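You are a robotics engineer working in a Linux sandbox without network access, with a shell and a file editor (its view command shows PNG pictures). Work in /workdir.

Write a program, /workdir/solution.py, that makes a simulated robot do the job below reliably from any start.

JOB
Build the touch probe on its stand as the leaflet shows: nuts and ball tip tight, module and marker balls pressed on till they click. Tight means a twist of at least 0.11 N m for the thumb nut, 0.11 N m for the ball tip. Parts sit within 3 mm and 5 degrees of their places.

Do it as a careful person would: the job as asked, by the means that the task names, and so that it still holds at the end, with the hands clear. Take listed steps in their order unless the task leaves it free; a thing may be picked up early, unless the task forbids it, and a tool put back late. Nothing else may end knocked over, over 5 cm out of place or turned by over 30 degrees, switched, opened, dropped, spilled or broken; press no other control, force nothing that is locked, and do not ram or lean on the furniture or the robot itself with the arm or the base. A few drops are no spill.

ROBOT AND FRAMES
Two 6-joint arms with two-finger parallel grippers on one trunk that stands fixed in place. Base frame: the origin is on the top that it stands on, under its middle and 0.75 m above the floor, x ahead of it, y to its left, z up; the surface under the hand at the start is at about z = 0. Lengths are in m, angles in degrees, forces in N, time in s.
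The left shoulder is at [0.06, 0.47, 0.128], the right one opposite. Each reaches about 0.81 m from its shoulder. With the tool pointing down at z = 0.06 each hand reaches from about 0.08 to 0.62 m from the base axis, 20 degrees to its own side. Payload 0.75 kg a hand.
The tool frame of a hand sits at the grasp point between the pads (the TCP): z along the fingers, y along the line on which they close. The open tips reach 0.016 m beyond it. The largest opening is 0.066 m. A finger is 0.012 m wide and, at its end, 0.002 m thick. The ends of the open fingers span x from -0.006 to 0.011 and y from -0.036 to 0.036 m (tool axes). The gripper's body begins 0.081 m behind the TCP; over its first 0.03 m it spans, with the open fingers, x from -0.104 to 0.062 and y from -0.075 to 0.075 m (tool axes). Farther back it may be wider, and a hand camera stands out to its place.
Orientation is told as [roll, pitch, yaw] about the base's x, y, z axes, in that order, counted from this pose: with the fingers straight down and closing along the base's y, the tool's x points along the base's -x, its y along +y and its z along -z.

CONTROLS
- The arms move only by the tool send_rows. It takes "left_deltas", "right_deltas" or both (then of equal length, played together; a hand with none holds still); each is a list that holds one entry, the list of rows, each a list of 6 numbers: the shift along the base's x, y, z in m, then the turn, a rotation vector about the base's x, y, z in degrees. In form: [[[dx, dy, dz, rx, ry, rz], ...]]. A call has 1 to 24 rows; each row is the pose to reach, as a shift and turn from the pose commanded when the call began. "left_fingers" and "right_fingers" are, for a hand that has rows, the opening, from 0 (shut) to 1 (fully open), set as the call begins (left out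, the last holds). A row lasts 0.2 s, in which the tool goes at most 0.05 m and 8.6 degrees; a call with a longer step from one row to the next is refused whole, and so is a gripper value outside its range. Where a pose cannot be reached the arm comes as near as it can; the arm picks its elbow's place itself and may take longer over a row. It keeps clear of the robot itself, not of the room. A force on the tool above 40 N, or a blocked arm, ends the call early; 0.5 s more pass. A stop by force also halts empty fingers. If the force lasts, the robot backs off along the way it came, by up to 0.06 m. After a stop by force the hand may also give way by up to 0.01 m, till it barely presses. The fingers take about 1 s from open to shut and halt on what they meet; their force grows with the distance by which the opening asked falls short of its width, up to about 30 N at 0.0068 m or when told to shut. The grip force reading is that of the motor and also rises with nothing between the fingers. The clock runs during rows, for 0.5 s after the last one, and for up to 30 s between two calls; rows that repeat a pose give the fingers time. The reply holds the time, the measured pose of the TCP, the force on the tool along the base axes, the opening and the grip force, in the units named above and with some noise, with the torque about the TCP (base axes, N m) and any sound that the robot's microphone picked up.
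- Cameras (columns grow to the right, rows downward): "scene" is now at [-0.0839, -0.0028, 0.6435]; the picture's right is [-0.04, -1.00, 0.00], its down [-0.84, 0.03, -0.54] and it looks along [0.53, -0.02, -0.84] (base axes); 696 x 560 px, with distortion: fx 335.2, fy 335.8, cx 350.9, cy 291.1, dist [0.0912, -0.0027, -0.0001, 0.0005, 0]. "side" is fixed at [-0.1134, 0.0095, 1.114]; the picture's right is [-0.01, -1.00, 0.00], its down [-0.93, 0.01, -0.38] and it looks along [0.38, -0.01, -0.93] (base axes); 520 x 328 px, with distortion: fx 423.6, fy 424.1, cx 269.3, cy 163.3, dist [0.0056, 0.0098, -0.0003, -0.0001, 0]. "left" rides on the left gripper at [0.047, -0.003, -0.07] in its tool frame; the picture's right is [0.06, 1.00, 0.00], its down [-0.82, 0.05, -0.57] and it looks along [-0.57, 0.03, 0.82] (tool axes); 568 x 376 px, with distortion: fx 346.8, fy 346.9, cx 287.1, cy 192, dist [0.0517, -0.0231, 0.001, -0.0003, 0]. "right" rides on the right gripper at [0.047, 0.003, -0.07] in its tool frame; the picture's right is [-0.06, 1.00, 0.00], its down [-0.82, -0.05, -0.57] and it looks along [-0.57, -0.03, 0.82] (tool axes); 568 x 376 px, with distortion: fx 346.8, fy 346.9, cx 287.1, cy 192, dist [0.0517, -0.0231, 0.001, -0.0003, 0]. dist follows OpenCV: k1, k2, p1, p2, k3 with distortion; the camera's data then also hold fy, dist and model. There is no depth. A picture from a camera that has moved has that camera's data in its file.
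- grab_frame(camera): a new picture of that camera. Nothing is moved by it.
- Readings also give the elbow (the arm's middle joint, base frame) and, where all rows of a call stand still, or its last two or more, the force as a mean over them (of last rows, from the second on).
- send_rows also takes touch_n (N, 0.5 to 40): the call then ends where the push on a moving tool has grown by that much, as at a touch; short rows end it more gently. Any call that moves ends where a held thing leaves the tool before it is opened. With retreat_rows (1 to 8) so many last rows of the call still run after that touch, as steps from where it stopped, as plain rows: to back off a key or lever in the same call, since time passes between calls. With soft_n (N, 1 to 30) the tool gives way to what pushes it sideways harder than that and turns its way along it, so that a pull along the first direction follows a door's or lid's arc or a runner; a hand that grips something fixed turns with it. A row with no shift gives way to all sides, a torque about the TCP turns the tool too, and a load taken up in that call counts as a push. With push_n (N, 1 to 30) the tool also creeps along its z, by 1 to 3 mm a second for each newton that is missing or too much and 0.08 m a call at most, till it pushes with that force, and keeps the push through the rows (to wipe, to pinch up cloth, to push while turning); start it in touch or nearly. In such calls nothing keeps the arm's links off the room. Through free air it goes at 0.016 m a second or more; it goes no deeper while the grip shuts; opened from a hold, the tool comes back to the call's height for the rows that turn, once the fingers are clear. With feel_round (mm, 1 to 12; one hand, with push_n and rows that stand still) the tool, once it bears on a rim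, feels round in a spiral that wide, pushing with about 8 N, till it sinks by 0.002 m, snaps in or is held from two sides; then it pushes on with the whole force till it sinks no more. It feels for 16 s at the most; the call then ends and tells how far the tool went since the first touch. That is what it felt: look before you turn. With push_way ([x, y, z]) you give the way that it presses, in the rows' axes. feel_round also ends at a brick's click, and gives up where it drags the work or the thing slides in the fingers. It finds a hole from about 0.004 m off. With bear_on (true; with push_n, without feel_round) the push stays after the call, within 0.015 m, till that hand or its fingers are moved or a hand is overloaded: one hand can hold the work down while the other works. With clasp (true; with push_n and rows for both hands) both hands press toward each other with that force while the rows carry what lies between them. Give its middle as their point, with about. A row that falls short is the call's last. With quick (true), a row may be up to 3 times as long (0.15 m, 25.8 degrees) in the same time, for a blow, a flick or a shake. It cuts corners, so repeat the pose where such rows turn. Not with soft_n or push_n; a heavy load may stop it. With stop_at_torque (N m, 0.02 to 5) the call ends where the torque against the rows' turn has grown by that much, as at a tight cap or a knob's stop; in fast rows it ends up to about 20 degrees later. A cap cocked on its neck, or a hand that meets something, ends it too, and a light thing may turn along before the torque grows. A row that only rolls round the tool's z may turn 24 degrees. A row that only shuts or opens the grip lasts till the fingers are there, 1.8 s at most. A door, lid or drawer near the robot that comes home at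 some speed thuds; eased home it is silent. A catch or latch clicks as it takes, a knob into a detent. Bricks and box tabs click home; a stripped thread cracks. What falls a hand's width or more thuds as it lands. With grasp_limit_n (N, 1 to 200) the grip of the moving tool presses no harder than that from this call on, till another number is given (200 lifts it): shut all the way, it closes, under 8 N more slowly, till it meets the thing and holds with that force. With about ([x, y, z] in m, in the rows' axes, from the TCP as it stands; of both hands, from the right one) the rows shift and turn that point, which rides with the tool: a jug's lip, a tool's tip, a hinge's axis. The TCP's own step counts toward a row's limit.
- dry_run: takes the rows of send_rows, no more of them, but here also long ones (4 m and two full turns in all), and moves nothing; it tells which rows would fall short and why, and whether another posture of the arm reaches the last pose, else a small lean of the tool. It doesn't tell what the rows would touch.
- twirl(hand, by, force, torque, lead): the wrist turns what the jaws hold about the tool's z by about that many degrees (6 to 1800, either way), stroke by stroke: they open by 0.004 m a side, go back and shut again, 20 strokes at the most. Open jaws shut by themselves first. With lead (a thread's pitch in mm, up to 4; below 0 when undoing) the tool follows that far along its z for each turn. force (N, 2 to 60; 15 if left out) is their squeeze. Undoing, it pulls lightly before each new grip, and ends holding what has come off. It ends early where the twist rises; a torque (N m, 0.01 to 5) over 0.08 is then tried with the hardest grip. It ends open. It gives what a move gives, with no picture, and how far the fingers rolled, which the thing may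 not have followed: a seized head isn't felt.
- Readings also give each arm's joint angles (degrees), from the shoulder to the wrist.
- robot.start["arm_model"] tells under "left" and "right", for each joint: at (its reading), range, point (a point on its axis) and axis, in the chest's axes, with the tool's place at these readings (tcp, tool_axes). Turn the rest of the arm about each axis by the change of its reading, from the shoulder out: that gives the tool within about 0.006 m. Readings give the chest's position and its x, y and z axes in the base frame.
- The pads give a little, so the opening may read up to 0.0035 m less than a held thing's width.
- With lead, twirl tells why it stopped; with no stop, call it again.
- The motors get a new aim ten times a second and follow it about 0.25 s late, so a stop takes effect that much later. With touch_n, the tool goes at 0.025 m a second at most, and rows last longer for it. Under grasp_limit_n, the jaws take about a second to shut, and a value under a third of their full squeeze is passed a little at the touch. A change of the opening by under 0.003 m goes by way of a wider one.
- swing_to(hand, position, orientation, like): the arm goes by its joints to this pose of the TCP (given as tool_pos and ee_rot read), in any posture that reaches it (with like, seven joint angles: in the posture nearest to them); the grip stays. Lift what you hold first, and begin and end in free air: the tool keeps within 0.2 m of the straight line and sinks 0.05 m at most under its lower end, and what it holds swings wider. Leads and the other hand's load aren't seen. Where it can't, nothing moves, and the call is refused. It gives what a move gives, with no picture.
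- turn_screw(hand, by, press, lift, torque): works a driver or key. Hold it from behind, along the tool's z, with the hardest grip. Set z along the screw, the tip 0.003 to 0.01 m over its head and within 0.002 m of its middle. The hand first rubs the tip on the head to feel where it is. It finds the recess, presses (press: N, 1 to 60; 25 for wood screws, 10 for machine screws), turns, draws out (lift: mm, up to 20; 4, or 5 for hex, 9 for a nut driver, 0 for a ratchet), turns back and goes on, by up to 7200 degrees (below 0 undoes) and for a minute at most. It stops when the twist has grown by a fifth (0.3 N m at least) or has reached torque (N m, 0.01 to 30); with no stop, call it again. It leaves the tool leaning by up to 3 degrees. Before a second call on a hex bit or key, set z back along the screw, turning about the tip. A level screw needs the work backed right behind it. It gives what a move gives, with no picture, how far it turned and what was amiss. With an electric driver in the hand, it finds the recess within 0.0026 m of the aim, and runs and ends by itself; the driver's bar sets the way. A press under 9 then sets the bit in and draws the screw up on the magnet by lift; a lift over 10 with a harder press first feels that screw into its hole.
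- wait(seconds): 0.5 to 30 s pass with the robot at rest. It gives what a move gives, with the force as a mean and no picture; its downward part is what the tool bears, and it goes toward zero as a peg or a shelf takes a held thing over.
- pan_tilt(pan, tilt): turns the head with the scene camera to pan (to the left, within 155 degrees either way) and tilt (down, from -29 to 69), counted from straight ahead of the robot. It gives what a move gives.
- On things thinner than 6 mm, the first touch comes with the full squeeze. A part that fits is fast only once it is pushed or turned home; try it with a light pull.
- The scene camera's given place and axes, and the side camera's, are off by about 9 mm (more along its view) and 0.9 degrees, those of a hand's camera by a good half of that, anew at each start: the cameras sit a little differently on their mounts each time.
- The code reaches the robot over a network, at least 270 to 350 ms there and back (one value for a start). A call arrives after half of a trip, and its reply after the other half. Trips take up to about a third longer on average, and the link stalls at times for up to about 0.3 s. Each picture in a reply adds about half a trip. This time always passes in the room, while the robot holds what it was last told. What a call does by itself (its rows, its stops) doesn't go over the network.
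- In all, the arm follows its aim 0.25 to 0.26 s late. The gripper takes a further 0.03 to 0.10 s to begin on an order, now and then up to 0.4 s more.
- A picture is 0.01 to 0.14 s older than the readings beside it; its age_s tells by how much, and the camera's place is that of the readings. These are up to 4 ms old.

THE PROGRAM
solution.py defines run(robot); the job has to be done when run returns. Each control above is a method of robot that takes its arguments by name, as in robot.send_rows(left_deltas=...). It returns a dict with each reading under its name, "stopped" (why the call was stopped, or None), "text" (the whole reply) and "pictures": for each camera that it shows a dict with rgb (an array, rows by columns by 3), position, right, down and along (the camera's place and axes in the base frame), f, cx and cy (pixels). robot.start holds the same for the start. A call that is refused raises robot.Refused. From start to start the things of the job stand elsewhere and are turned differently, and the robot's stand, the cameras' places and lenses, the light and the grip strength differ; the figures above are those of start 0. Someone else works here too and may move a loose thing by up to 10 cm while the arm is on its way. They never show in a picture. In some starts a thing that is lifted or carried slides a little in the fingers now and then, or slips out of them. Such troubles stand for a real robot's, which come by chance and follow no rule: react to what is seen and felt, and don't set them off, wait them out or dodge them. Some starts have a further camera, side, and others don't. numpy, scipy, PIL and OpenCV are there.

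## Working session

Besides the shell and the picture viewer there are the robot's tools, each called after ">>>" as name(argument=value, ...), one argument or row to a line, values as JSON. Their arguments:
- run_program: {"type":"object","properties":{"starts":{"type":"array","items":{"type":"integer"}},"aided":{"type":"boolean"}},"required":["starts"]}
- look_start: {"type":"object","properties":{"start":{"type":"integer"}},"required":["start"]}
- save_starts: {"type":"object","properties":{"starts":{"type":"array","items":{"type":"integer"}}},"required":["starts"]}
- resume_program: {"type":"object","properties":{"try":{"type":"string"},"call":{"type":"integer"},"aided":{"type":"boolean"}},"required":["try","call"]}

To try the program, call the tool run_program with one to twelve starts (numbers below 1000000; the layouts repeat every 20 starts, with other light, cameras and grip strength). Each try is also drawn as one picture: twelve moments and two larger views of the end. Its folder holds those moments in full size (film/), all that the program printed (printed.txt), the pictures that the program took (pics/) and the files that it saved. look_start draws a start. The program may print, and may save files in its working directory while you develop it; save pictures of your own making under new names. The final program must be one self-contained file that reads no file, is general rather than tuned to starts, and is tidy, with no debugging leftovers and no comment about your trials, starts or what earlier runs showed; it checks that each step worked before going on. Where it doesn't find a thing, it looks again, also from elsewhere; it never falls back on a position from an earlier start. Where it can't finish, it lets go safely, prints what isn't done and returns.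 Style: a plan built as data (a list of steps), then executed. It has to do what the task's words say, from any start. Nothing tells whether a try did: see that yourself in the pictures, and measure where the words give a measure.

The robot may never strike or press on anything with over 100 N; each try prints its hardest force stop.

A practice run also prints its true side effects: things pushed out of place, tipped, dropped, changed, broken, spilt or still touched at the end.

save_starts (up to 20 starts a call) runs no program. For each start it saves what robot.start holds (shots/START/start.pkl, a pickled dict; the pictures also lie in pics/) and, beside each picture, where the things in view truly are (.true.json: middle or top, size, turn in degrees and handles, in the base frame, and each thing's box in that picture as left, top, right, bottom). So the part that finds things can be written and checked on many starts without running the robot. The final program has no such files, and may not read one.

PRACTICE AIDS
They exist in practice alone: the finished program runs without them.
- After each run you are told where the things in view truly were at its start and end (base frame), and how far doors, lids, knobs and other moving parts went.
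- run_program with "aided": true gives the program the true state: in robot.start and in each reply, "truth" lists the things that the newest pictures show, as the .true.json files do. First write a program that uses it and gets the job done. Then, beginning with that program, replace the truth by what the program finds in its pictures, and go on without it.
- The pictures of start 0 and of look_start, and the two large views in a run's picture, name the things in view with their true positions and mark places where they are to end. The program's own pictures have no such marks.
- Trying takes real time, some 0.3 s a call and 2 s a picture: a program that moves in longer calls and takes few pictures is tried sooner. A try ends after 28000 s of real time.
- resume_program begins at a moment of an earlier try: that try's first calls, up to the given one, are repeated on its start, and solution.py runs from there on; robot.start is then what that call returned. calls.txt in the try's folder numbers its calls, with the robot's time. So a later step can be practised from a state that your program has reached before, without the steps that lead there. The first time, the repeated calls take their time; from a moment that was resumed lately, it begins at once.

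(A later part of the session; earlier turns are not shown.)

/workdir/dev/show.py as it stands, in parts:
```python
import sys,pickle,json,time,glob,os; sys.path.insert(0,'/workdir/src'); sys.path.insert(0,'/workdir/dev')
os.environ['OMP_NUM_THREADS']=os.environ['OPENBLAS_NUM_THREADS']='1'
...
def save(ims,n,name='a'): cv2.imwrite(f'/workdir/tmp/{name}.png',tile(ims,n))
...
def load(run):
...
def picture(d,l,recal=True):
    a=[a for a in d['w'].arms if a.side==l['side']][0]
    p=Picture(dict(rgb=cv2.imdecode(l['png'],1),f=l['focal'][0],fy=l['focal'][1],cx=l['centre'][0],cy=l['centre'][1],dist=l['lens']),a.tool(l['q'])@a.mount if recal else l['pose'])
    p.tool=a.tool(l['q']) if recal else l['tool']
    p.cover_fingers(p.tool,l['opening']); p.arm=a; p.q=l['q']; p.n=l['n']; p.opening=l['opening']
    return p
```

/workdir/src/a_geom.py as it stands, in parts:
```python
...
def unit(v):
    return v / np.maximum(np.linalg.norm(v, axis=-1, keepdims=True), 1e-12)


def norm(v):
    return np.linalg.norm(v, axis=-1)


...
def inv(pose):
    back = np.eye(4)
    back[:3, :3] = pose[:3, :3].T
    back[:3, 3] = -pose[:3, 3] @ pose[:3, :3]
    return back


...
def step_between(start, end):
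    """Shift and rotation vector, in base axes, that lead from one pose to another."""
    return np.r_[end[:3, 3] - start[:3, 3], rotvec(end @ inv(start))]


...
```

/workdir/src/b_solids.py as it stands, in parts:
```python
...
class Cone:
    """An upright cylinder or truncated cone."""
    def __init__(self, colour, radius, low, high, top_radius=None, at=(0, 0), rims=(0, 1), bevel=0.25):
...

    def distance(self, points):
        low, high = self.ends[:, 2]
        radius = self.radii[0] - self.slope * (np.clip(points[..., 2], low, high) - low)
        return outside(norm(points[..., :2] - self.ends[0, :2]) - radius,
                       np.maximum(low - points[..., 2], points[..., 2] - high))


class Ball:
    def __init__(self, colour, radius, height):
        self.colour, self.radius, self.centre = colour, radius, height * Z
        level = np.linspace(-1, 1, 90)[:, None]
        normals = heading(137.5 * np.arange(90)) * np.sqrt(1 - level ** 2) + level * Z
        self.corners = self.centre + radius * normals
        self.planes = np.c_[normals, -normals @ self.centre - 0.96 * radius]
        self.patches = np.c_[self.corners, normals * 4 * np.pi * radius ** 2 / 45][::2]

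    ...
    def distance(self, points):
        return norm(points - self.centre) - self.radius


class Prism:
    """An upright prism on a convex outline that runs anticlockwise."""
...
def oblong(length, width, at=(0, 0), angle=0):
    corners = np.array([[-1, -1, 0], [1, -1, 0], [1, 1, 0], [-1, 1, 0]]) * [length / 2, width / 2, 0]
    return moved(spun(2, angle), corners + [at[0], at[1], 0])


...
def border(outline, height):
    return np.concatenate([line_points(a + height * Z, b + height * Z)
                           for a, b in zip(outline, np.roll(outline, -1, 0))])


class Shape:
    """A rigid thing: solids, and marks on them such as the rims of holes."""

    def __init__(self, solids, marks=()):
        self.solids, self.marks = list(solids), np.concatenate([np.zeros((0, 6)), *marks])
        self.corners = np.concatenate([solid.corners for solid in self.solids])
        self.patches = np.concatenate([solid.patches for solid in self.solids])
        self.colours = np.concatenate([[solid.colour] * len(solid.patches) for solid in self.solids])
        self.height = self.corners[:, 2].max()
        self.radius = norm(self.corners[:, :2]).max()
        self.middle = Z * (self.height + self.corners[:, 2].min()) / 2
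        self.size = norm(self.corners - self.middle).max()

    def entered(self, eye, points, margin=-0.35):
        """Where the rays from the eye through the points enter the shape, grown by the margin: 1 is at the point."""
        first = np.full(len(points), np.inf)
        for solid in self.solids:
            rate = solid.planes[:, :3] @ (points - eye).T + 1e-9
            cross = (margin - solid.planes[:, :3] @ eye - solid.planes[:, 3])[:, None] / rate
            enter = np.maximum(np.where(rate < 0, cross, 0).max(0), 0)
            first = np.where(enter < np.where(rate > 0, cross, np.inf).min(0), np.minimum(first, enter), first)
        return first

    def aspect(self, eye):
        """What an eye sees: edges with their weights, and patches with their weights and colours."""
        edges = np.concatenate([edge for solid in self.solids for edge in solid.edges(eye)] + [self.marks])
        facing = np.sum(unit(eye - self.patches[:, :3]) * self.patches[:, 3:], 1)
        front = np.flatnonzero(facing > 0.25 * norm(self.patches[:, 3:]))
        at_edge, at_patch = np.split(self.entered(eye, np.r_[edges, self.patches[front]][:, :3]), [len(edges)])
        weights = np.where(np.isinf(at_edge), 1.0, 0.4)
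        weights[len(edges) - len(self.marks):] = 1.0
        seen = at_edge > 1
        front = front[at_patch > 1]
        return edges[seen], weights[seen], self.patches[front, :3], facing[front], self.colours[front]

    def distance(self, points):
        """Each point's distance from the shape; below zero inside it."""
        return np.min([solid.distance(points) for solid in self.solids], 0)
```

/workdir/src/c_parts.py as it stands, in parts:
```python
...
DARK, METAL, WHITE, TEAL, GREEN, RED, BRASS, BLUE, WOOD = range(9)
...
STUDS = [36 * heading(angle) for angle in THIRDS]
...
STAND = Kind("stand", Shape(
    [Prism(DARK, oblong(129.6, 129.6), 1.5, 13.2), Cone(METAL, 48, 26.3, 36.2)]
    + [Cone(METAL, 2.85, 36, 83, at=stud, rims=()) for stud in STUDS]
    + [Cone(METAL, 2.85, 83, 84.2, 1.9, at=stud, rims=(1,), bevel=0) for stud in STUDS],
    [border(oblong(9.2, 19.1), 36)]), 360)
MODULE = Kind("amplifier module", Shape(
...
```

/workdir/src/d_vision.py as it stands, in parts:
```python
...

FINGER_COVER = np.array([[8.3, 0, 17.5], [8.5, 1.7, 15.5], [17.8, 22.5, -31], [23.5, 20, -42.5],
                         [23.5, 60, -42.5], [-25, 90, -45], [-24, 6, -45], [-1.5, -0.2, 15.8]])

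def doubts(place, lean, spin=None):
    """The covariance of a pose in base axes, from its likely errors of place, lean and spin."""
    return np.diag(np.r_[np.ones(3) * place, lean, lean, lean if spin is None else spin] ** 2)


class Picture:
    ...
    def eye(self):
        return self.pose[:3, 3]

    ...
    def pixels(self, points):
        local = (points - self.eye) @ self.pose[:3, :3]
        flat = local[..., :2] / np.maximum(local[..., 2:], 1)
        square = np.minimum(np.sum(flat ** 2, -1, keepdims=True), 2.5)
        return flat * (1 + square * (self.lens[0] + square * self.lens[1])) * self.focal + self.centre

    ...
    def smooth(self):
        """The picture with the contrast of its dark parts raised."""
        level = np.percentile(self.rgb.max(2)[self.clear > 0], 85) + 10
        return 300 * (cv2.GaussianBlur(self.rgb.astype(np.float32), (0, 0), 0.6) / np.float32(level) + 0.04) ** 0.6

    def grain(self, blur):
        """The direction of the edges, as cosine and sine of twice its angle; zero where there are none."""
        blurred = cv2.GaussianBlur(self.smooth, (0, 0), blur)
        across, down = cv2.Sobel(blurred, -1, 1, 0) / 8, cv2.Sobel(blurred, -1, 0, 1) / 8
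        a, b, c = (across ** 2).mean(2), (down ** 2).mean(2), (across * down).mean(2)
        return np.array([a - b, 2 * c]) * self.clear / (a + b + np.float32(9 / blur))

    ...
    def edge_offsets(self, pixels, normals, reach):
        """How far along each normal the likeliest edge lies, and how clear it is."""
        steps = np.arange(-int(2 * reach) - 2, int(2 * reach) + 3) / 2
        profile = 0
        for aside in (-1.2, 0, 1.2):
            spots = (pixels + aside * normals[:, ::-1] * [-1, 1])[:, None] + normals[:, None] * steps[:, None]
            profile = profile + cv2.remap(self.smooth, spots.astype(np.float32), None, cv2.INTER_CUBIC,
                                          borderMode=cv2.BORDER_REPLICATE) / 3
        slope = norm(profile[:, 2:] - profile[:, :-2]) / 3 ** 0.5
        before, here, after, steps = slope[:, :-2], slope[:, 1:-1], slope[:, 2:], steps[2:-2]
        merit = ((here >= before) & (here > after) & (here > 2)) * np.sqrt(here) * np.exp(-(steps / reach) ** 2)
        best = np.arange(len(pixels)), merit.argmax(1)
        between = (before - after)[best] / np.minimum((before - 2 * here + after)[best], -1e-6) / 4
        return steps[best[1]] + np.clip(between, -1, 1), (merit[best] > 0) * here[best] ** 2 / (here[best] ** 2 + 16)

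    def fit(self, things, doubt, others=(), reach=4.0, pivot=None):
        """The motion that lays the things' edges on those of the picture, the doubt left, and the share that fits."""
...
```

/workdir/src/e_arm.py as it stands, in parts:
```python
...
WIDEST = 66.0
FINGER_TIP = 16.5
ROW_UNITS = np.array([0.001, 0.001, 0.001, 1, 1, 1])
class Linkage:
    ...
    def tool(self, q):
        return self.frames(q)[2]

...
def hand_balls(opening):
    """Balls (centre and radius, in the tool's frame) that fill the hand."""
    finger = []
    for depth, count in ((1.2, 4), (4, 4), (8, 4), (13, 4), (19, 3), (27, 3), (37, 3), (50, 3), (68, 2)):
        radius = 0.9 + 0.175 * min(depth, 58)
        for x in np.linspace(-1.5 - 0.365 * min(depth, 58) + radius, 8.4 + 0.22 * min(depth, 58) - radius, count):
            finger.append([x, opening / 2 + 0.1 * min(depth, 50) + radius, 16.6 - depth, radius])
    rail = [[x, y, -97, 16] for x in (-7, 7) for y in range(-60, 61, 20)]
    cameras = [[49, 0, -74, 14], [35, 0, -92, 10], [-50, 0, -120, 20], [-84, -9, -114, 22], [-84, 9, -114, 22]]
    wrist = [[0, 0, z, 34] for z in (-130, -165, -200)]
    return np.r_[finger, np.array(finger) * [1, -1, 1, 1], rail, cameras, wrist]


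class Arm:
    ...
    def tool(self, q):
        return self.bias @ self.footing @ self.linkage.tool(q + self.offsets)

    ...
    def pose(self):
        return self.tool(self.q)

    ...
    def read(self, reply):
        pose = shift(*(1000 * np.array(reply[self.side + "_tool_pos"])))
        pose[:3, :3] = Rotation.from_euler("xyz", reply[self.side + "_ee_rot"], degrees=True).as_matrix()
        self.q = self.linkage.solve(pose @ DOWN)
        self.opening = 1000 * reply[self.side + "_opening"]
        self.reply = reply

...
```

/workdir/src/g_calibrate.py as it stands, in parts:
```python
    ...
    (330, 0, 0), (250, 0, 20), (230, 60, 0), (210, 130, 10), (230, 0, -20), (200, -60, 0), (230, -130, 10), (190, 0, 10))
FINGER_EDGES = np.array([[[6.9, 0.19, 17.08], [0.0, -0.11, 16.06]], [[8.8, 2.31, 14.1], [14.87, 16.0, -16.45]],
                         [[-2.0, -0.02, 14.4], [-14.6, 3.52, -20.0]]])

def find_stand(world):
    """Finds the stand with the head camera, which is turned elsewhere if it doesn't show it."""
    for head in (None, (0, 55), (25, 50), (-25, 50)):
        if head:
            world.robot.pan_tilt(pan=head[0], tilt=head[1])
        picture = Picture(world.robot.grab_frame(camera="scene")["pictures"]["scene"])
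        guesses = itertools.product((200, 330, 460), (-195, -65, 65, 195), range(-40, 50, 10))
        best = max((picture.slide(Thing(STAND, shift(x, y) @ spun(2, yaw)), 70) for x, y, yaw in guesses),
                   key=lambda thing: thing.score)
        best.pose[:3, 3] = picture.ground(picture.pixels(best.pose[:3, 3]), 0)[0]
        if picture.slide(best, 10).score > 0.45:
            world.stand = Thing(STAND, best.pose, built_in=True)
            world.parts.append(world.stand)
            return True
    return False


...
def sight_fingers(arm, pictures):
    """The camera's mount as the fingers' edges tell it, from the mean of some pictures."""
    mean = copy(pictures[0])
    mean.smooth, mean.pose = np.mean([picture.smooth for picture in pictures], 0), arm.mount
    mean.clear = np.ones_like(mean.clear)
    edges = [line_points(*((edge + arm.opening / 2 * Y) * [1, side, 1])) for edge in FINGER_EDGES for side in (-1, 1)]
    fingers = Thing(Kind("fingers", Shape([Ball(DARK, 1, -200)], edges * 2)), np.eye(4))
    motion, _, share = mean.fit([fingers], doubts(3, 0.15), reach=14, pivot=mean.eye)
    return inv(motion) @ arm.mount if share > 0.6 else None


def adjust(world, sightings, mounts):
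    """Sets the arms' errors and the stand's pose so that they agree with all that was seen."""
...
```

View /workdir/tmp/a.png

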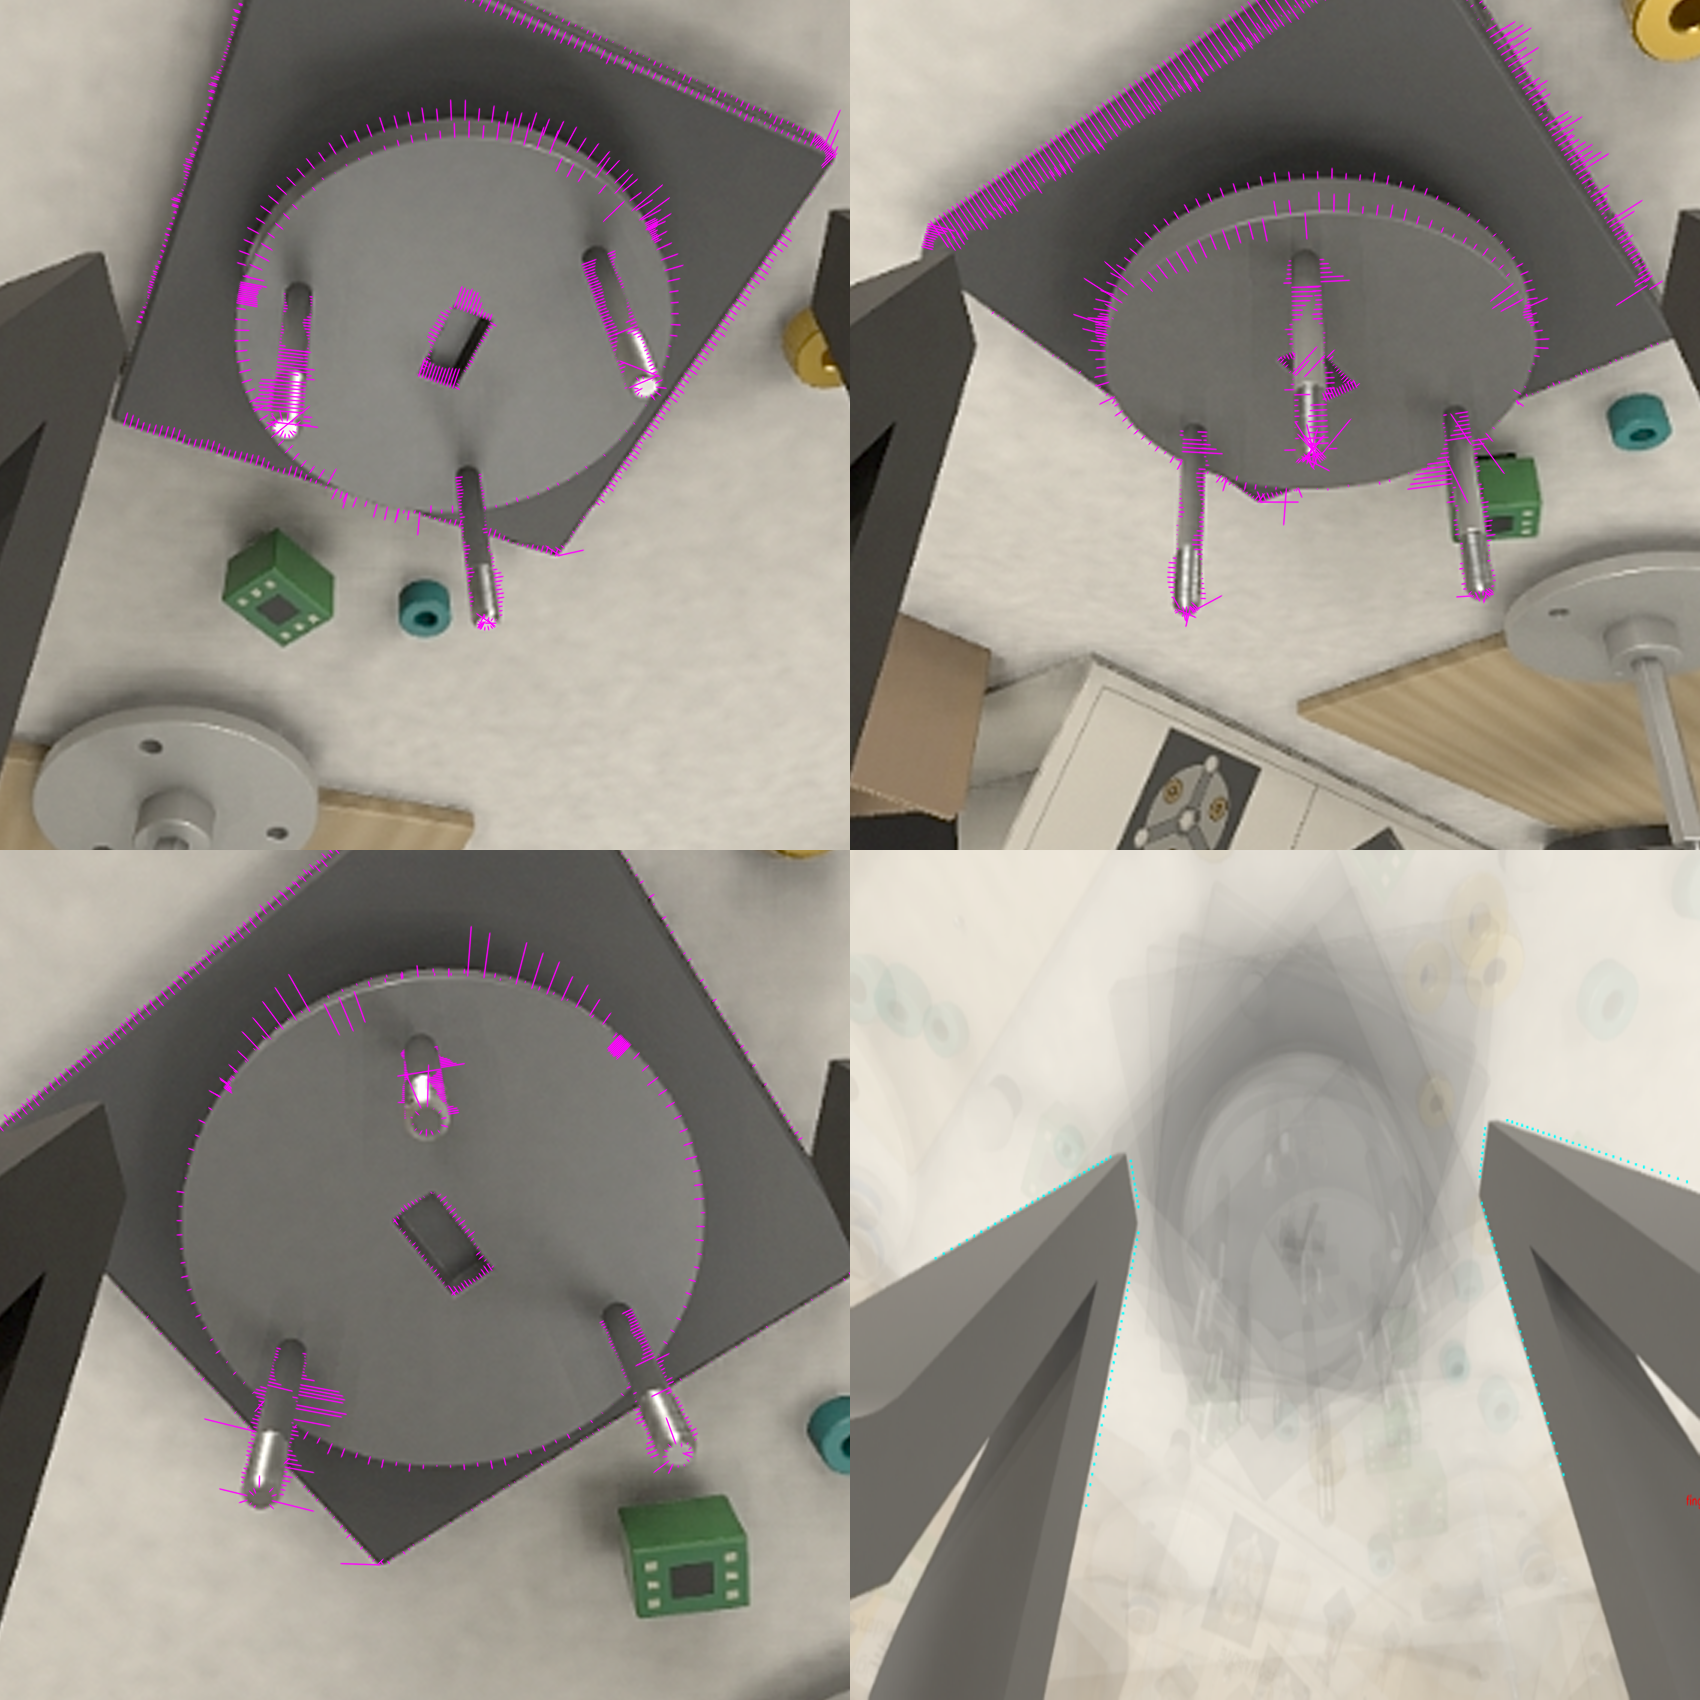

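```bash
cd /workdir && cat > dev/ed.py <<'E'
def sub(f,*pairs):
    f='/workdir/src/'+f if '/' not in f else f; s=open(f).read()
    for a,b in zip(pairs[::2],pairs[1::2]):
        if isinstance(a,tuple):
            assert s.count(a[0])==1,(s.count(a[0]),a[0]); i=s.index(a[0]); j=s.index(a[1],i+1) if a[1] else len(s); s=s[:i]+b+s[j:]
        else:
            assert s.count(a)==1,(s.count(a),a); s=s.replace(a,b)
    open(f,'w').write(s)
E
python - <<'E'
import sys; sys.path.insert(0,'/workdir/dev')
from ed import sub
sub('b_solids.py',('    def entered(','    def distance(self, points):\n        """Each'),'''    def entered(self, eye, points, margin=-0.35):
        """Where the rays from the eye through the points enter each solid, grown by the margin: 1 is at the point."""
        found = []
        for solid in self.solids:
            rate = solid.planes[:, :3] @ (points - eye).T + 1e-9
            cross = (margin - solid.planes[:, :3] @ eye - solid.planes[:, 3])[:, None] / rate
            enter = np.maximum(np.where(rate < 0, cross, 0).max(0), 0)
            found.append(np.where(enter < np.where(rate > 0, cross, np.inf).min(0), enter, np.inf))
        return np.array(found)

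    def aspect(self, eye):
        """What an eye sees: edges with their weights, and patches with their areas and colours."""
        groups = [np.concatenate([np.zeros((0, 6)), *solid.edges(eye)]) for solid in self.solids]
        owners = np.repeat(np.arange(len(groups)), [len(group) for group in groups])
        edges = np.concatenate(groups + [self.marks])
        facing = np.sum(unit(eye - self.patches[:, :3]) * self.patches[:, 3:], 1)
        front = np.flatnonzero(facing > 0.25 * norm(self.patches[:, 3:]))
        entered = self.entered(eye, np.r_[edges, self.patches[front]][:, :3])
        on_outline = np.isinf(entered[owners, np.arange(len(owners))])
        weights = np.r_[np.where(on_outline, 1, self.creases), np.ones(len(self.marks))]
        edge_seen, patch_seen = np.split(entered.min(0) > 1, [len(edges)])
        edge_seen, front = edge_seen & (weights > 0), front[patch_seen]
        return edges[edge_seen], weights[edge_seen], self.patches[front, :3], facing[front], self.colours[front]

''','''    def __init__(self, solids, marks=()):
''','''    def __init__(self, solids, marks=(), creases=0.35):
        self.creases = creases  # the weight of an edge that isn't on its solid's outline
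''')
sub('c_parts.py','[border(oblong(9.2, 19.1), 36)]), 360)','[border(oblong(9.2, 19.1), 36)], creases=0), 360)')
sub('d_vision.py',('        """The picture with the contrast','    def grain'),'''        """The picture, rid of some noise and scaled so that the table cloth is about 200 bright."""
        level = np.percentile(self.rgb.max(2)[self.clear > 0], 85) + 1
        return cv2.GaussianBlur(self.rgb.astype(np.float32), (0, 0), 0.6) * np.float32(200 / level)

''','(a + b + np.float32(9 / blur))','(a + b + (blurred.mean(2) + 30) / np.float32(18 * blur))',
'''slope = norm(profile[:, 2:] - profile[:, :-2]) / 3 ** 0.5''','''slope = norm(profile[:, 2:] - profile[:, :-2]) / np.sqrt((profile.mean((1, 2))[:, None] + 30) / 55)''')
sub('g_calibrate.py','Shape([Ball(DARK, 1, -200)], edges * 2)','Shape([Ball(DARK, 0.1, 0)], edges)')
E
cat > tmp/t5.py <<'E'
import sys; sys.path.insert(0,'dev')
from show import *
import g_calibrate
D=[load(f'009_start{k}') for k in range(3)]
for d in D: d['P']=[picture(d,l) for l in d['looks'] if l['by']=='calibrate']
def build(a,lo,hi,r,f0,f1,rs,top): return Shape([Prism(DARK, oblong(a,a), lo,hi), Cone(METAL, r, f0,f1)]+[Cone(METAL, rs, 36, top-1.2, at=stud, rims=()) for stud in STUDS]+[Cone(METAL, rs, top-1.2, top, 1.9, at=stud, rims=(1,), bevel=0) for stud in STUDS],[border(oblong(9.2, 19.1), 36)],creases=0)
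dims=dict(a=129.6,lo=1.5,hi=13.2,r=48.1,f0=26.3,f1=36.2,rs=2.85,top=84.2)
def ev(dims,verbose=False):
    STAND.shape=build(**dims); S=[];R=[]
    for d in D:
        w=d['w']; si=[]
        for p in d['P']:
            m,_,s=p.fit([w.stand],doubts(5,2),reach=2.5); S.append(s); si.append((p.arm,p.q,inv(p.pose)@m@w.stand.pose))
        if verbose:
            first=w.stand.pose
            r=adjust(w,si,{})[:-36].reshape(-1,6); R.append(r); print(r.mean(0),r.std(0))
            for a in w.arms:
                m=sight_fingers(a,[p for p in d['P'] if p.arm is a]); print('  ',a.offsets,step_between(a.given_mount,a.mount),step_between(a.mount,m))
            for p in d['P']: p.pose=p.arm.tool(p.q)@p.arm.mount
    return np.mean(S)
print(ev(dims,True))
for k,h in dict(a=.3,lo=.6,hi=.4,r=.15,f0=.4,f1=.3,rs=.12,top=.4).items():
    y=[ev({**dims,k:dims[k]+s*h}) for s in (-1,0,1)]; c=y[0]-2*y[1]+y[2]
    dims[k]=round(dims[k]+h*float(np.clip((y[0]-y[2])/(2*min(c,-1e-9)),-1.5,1.5)),2)
print(dims,ev(dims,True))
E
time python tmp/t5.py
```

```text
[-0.01  0.02  0.08  0.17 -0.03  0.  ] [0.51 0.68 0.9  1.13 0.59 0.37]
   [ 0.95 -0.15  0.17 -2.1   0.59 -0.3 ] [ 4.25 -0.51  0.34 -0.2  -0.04 -0.02] [-0.83  0.32  2.03  0.18  0.04 -0.1 ]
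   [ 0.18 -0.32 -0.09 -0.97  0.58  0.77] [  1.    -2.3  -10.28  -0.17   0.21   0.11] [ 0.21  0.06  0.47  0.19 -0.05 -0.13]
[0.   0.02 0.01 0.16 0.07 0.  ] [0.39 0.76 0.87 1.17 0.85 0.45]
   [ 0.37 -0.07  0.15  0.05  1.97  0.03] [ 0.57 -2.84 -0.24 -0.43 -0.06  0.05] [-0.96 -0.32  2.51 -0.02 -0.04 -0.03]
   [ 0.75  0.2   0.07 -1.96  0.59  4.16] [ 2.35 -4.78 -2.33 -0.15 -0.54  0.31] [ 0.06  0.27  0.9   0.11 -0.06 -0.15]
[ 0.02  0.05  0.11  0.01  0.01 -0.01] [0.47 0.86 0.99 0.48 0.7  0.39]
   [-0.75 -0.26 -0.02  3.27  1.91  1.33] [ 0.96 -1.92 -8.1   0.16 -0.24  0.15] [ 0.64  0.37  1.01  0.01  0.   -0.31]
   [-0.29  0.49 -0.04  1.58  1.37  0.75] [-5.51 -1.07 -3.62 -0.12 -0.06  0.08] [-0.38  0.06  2.23  0.08  0.02  0.11]
0.8586224435468498
[-0.   -0.04  0.07  0.03 -0.03  0.  ] [0.56 0.64 0.79 0.44 0.5  0.24]
   [ 0.92 -0.12 -0.   -2.1   0.79 -0.39] [ 4.45 -0.63  1.45 -0.19 -0.14 -0.03] [-0.88  0.05  1.51  0.22  0.03 -0.43]
   [ 0.23 -0.25  0.15 -0.99  0.34  0.75] [  1.33  -2.33 -10.72  -0.17   0.1    0.11] [-0.05  0.09  0.96  0.19 -0.   -0.13]
[ 0.    0.01  0.04  0.03  0.03 -0.  ] [0.41 0.62 0.79 0.35 0.68 0.33]
   [ 0.34 -0.04  0.03  0.04  2.11 -0.03] [ 0.72 -2.93  0.73 -0.42 -0.14  0.05] [-1.07 -0.23  1.57 -0.02  0.   -0.03]
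   [ 0.8   0.19  0.31 -1.97  0.37  4.16] [ 2.65 -4.77 -2.61 -0.14 -0.65  0.31] [-0.16  0.26  1.23  0.11 -0.01 -0.15]
[ 0.01 -0.    0.14  0.04  0.02 -0.  ] [0.5  0.72 0.94 0.36 0.66 0.49]
   [-0.74 -0.29  0.2   3.27  1.74  1.33] [ 1.2  -1.96 -8.12  0.15 -0.35  0.15] [ 0.48  0.41  1.08  0.02  0.04 -0.31]
   [-0.3   0.31 -0.03  1.5   1.5   0.74] [-5.46 -1.04 -2.31 -0.09 -0.11  0.08] [-0.39  0.05  0.94  0.06  0.04  0.12]
{'a': 129.39, 'lo': 2.4, 'hi': 13.39, 'r': 48.12, 'f0': 25.7, 'f1': 36.12, 'rs': 2.85, 'top': 84.13} 0.8732854133814382
real	0m50.253s
user	0m49.468s
sys	0m0.224s
```

```bash
cd /workdir && python - <<'E'
import sys; sys.path.insert(0,'/workdir/dev')
from ed import sub
sub('c_parts.py','oblong(129.6, 129.6), 1.5, 13.2), Cone(METAL, 48, 26.3, 36.2)','oblong(129.4, 129.4), 2.4, 13.4), Cone(METAL, 48.1, 25.8, 36.1)')
sub('g_calibrate.py',('FINGER_EDGES = ','\n\n\ndef find_stand'),'''FINGER_EDGES = np.array([[[6.7, 0.19, 15.9], [-0.2, -0.11, 14.9]], [[8.6, 2.31, 12.9], [14.67, 16.0, -17.65]],
                         [[-2.2, -0.02, 13.2], [-14.8, 3.52, -21.2]]])''')
sub('d_vision.py',('FINGER_COVER = ','\n\n\ndef doubts'),'''FINGER_COVER = np.array([[8.1, 0, 16.3], [8.3, 1.7, 14.3], [17.6, 22.5, -32], [23.3, 20, -43.7],
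                         [23.3, 60, -43.7], [-25, 90, -46], [-24, 6, -46], [-1.7, -0.2, 14.6]])''')
sub('e_arm.py','FINGER_TIP = 16.5','FINGER_TIP = 15.5','16.6 - depth','FINGER_TIP - depth')
E
cat > tmp/t.py <<'E'
import sys; sys.path.insert(0,'dev')
from show import *
d=load('009_start2'); w=d['w']; P=[picture(d,l) for l in d['looks'] if l['by']=='main']
ims=[]
for p in P[:6]+P[12:18]:
    im=p.rgb[:,:,::-1].copy(); im[p.clear==0,1]+=25; ims.append(im); print(p.eye,p.pose[:3,2])
save(ims,3)
E
python tmp/t.py
```

```text
[ 211.55 -154.4   284.77] [ 0.11  0.42 -0.9 ]
[ 358.72 -169.53  253.03] [ 0.38  0.41 -0.83]
[ 416.18 -350.58  287.19] [ 0.25  0.37 -0.9 ]
[ 253.47 -368.23  286.39] [-0.04  0.43 -0.9 ]
[ 255.91 -583.8   281.06] [-0.04  0.43 -0.9 ]
[ 403.19 -562.99  272.84] [ 0.27  0.31 -0.91]
[208.68 159.11 279.34] [ 0.1  -0.39 -0.91]
[352.17 168.04 263.76] [ 0.4  -0.42 -0.82]
[412.43 351.75 290.11] [ 0.24 -0.37 -0.9 ]
[252.28 373.26 292.64] [-0.04 -0.44 -0.9 ]
[256.46 590.18 290.04] [-0.05 -0.43 -0.9 ]
[393.92 563.08 278.83] [ 0.28 -0.31 -0.91]
```

View /workdir/tmp/a.png

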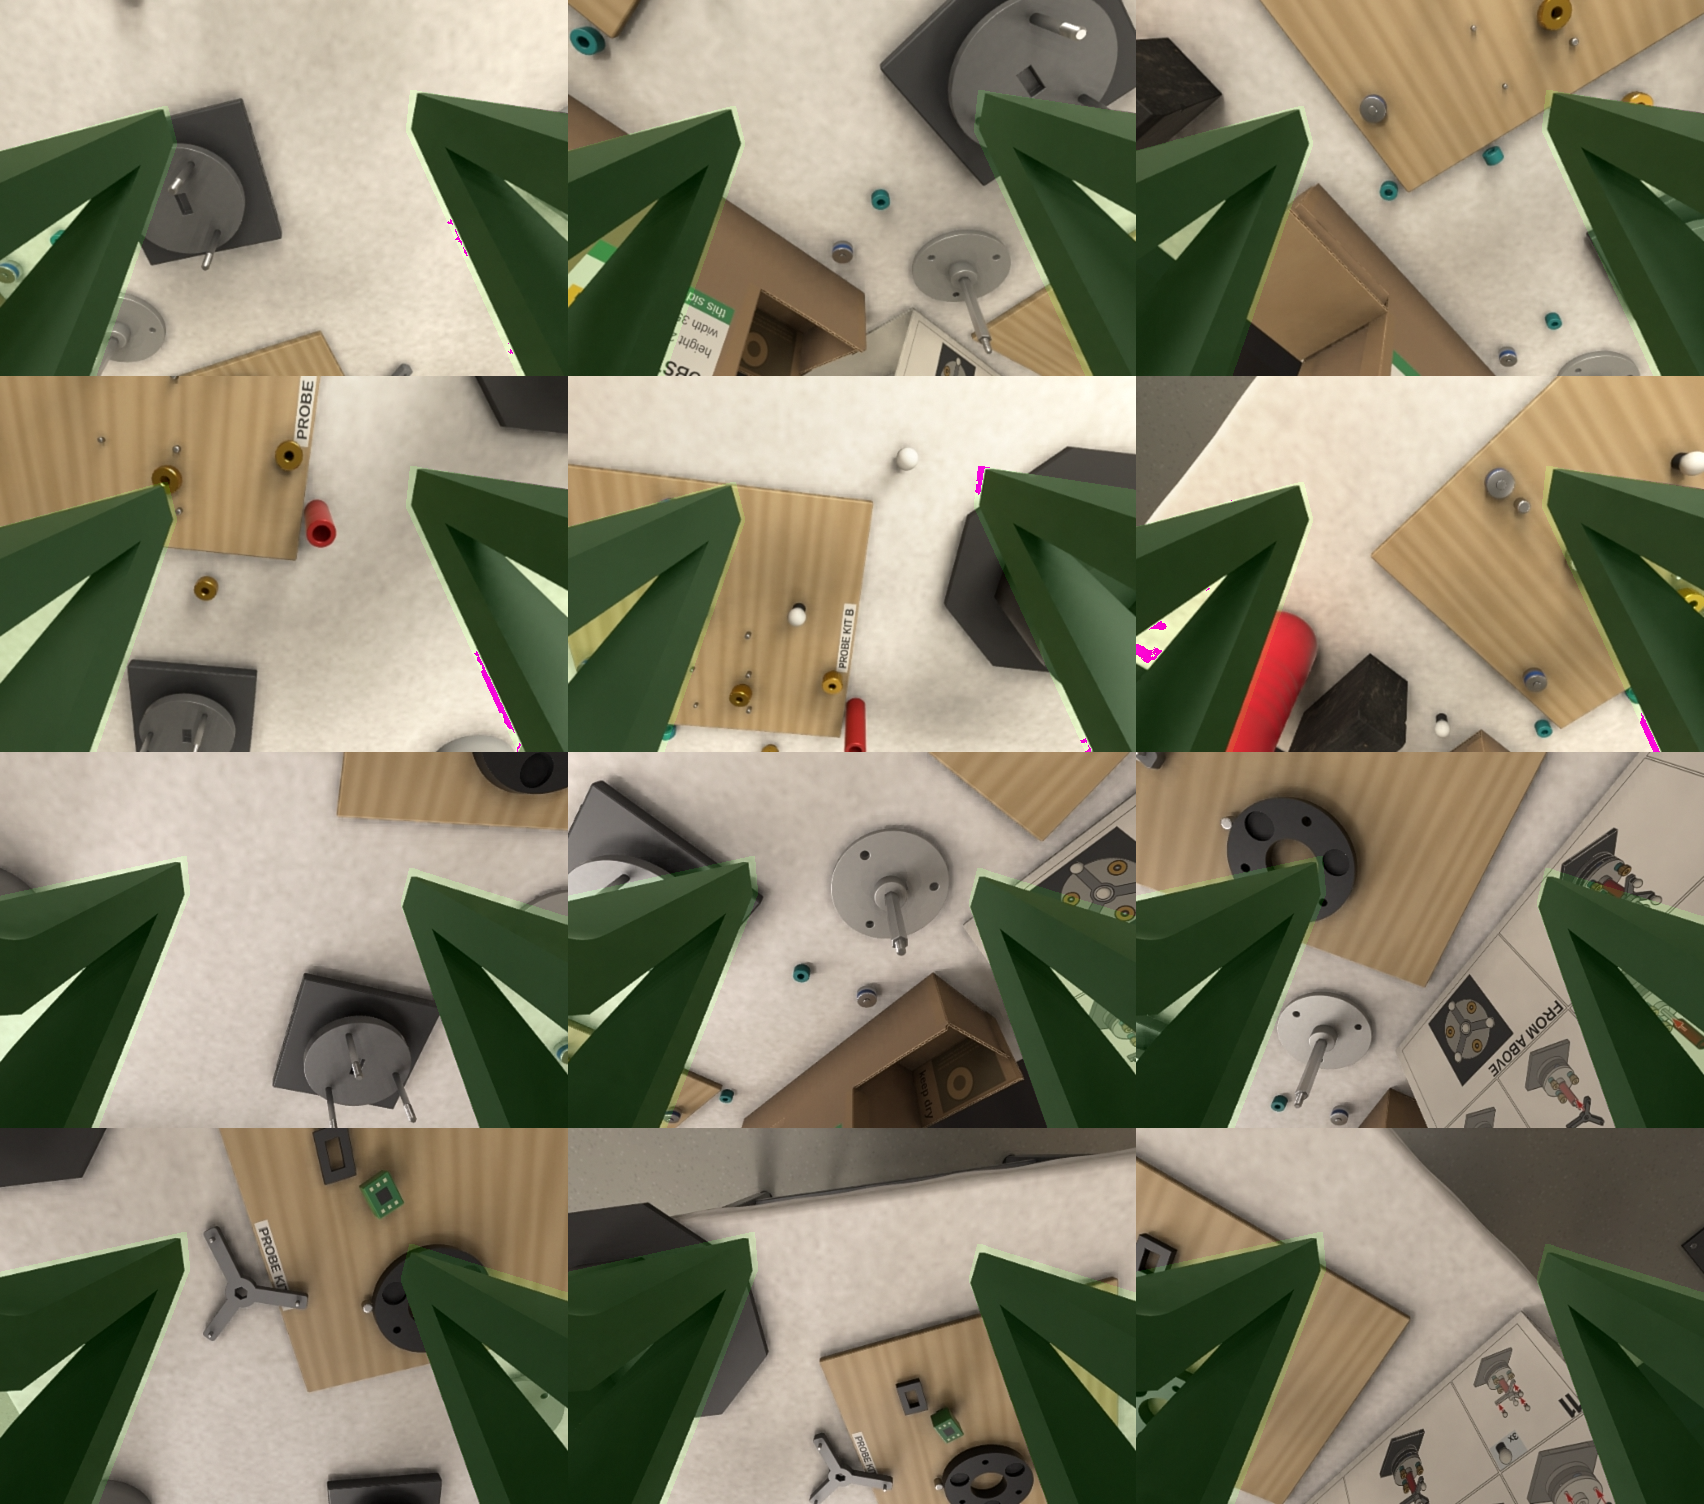

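```bash
cd /workdir && cat > tmp/t.py <<'E'
import sys,warnings; sys.path.insert(0,'dev'); warnings.simplefilter('ignore')
from show import *
ims=[]
for k in range(3):
    d=load(f'009_start{k}'); P=[picture(d,l) for l in d['looks'] if l['by']=='main']
    xs,ys=np.meshgrid(np.arange(620,60,-1.),np.arange(680,-680,-1.),indexing='ij'); G=np.dstack([xs,ys,0*xs+8])
    acc=np.zeros(G.shape,np.float32); W=np.zeros(xs.shape,np.float32)
    for p in P:
        uv=p.pixels(G).astype(np.float32); im=cv2.remap(p.smooth,uv,None,1); m=cv2.remap(p.clear,uv,None,0)
        w=m*(p.eye[2]/norm(G-p.eye))**20; acc+=im*w[...,None]; W+=w
    im=np.clip(acc/(W[...,None]+1e-30),0,255).astype(np.uint8)[:,:,::-1].copy()
    for x in range(100,620,100):
        for y in range(-600,601,100): cv2.drawMarker(im,(680-y,620-x),(255,0,0),0,5)
    ims.append(im)
save(ims,1)
E
python tmp/t.py
```

```text
(no output)
```

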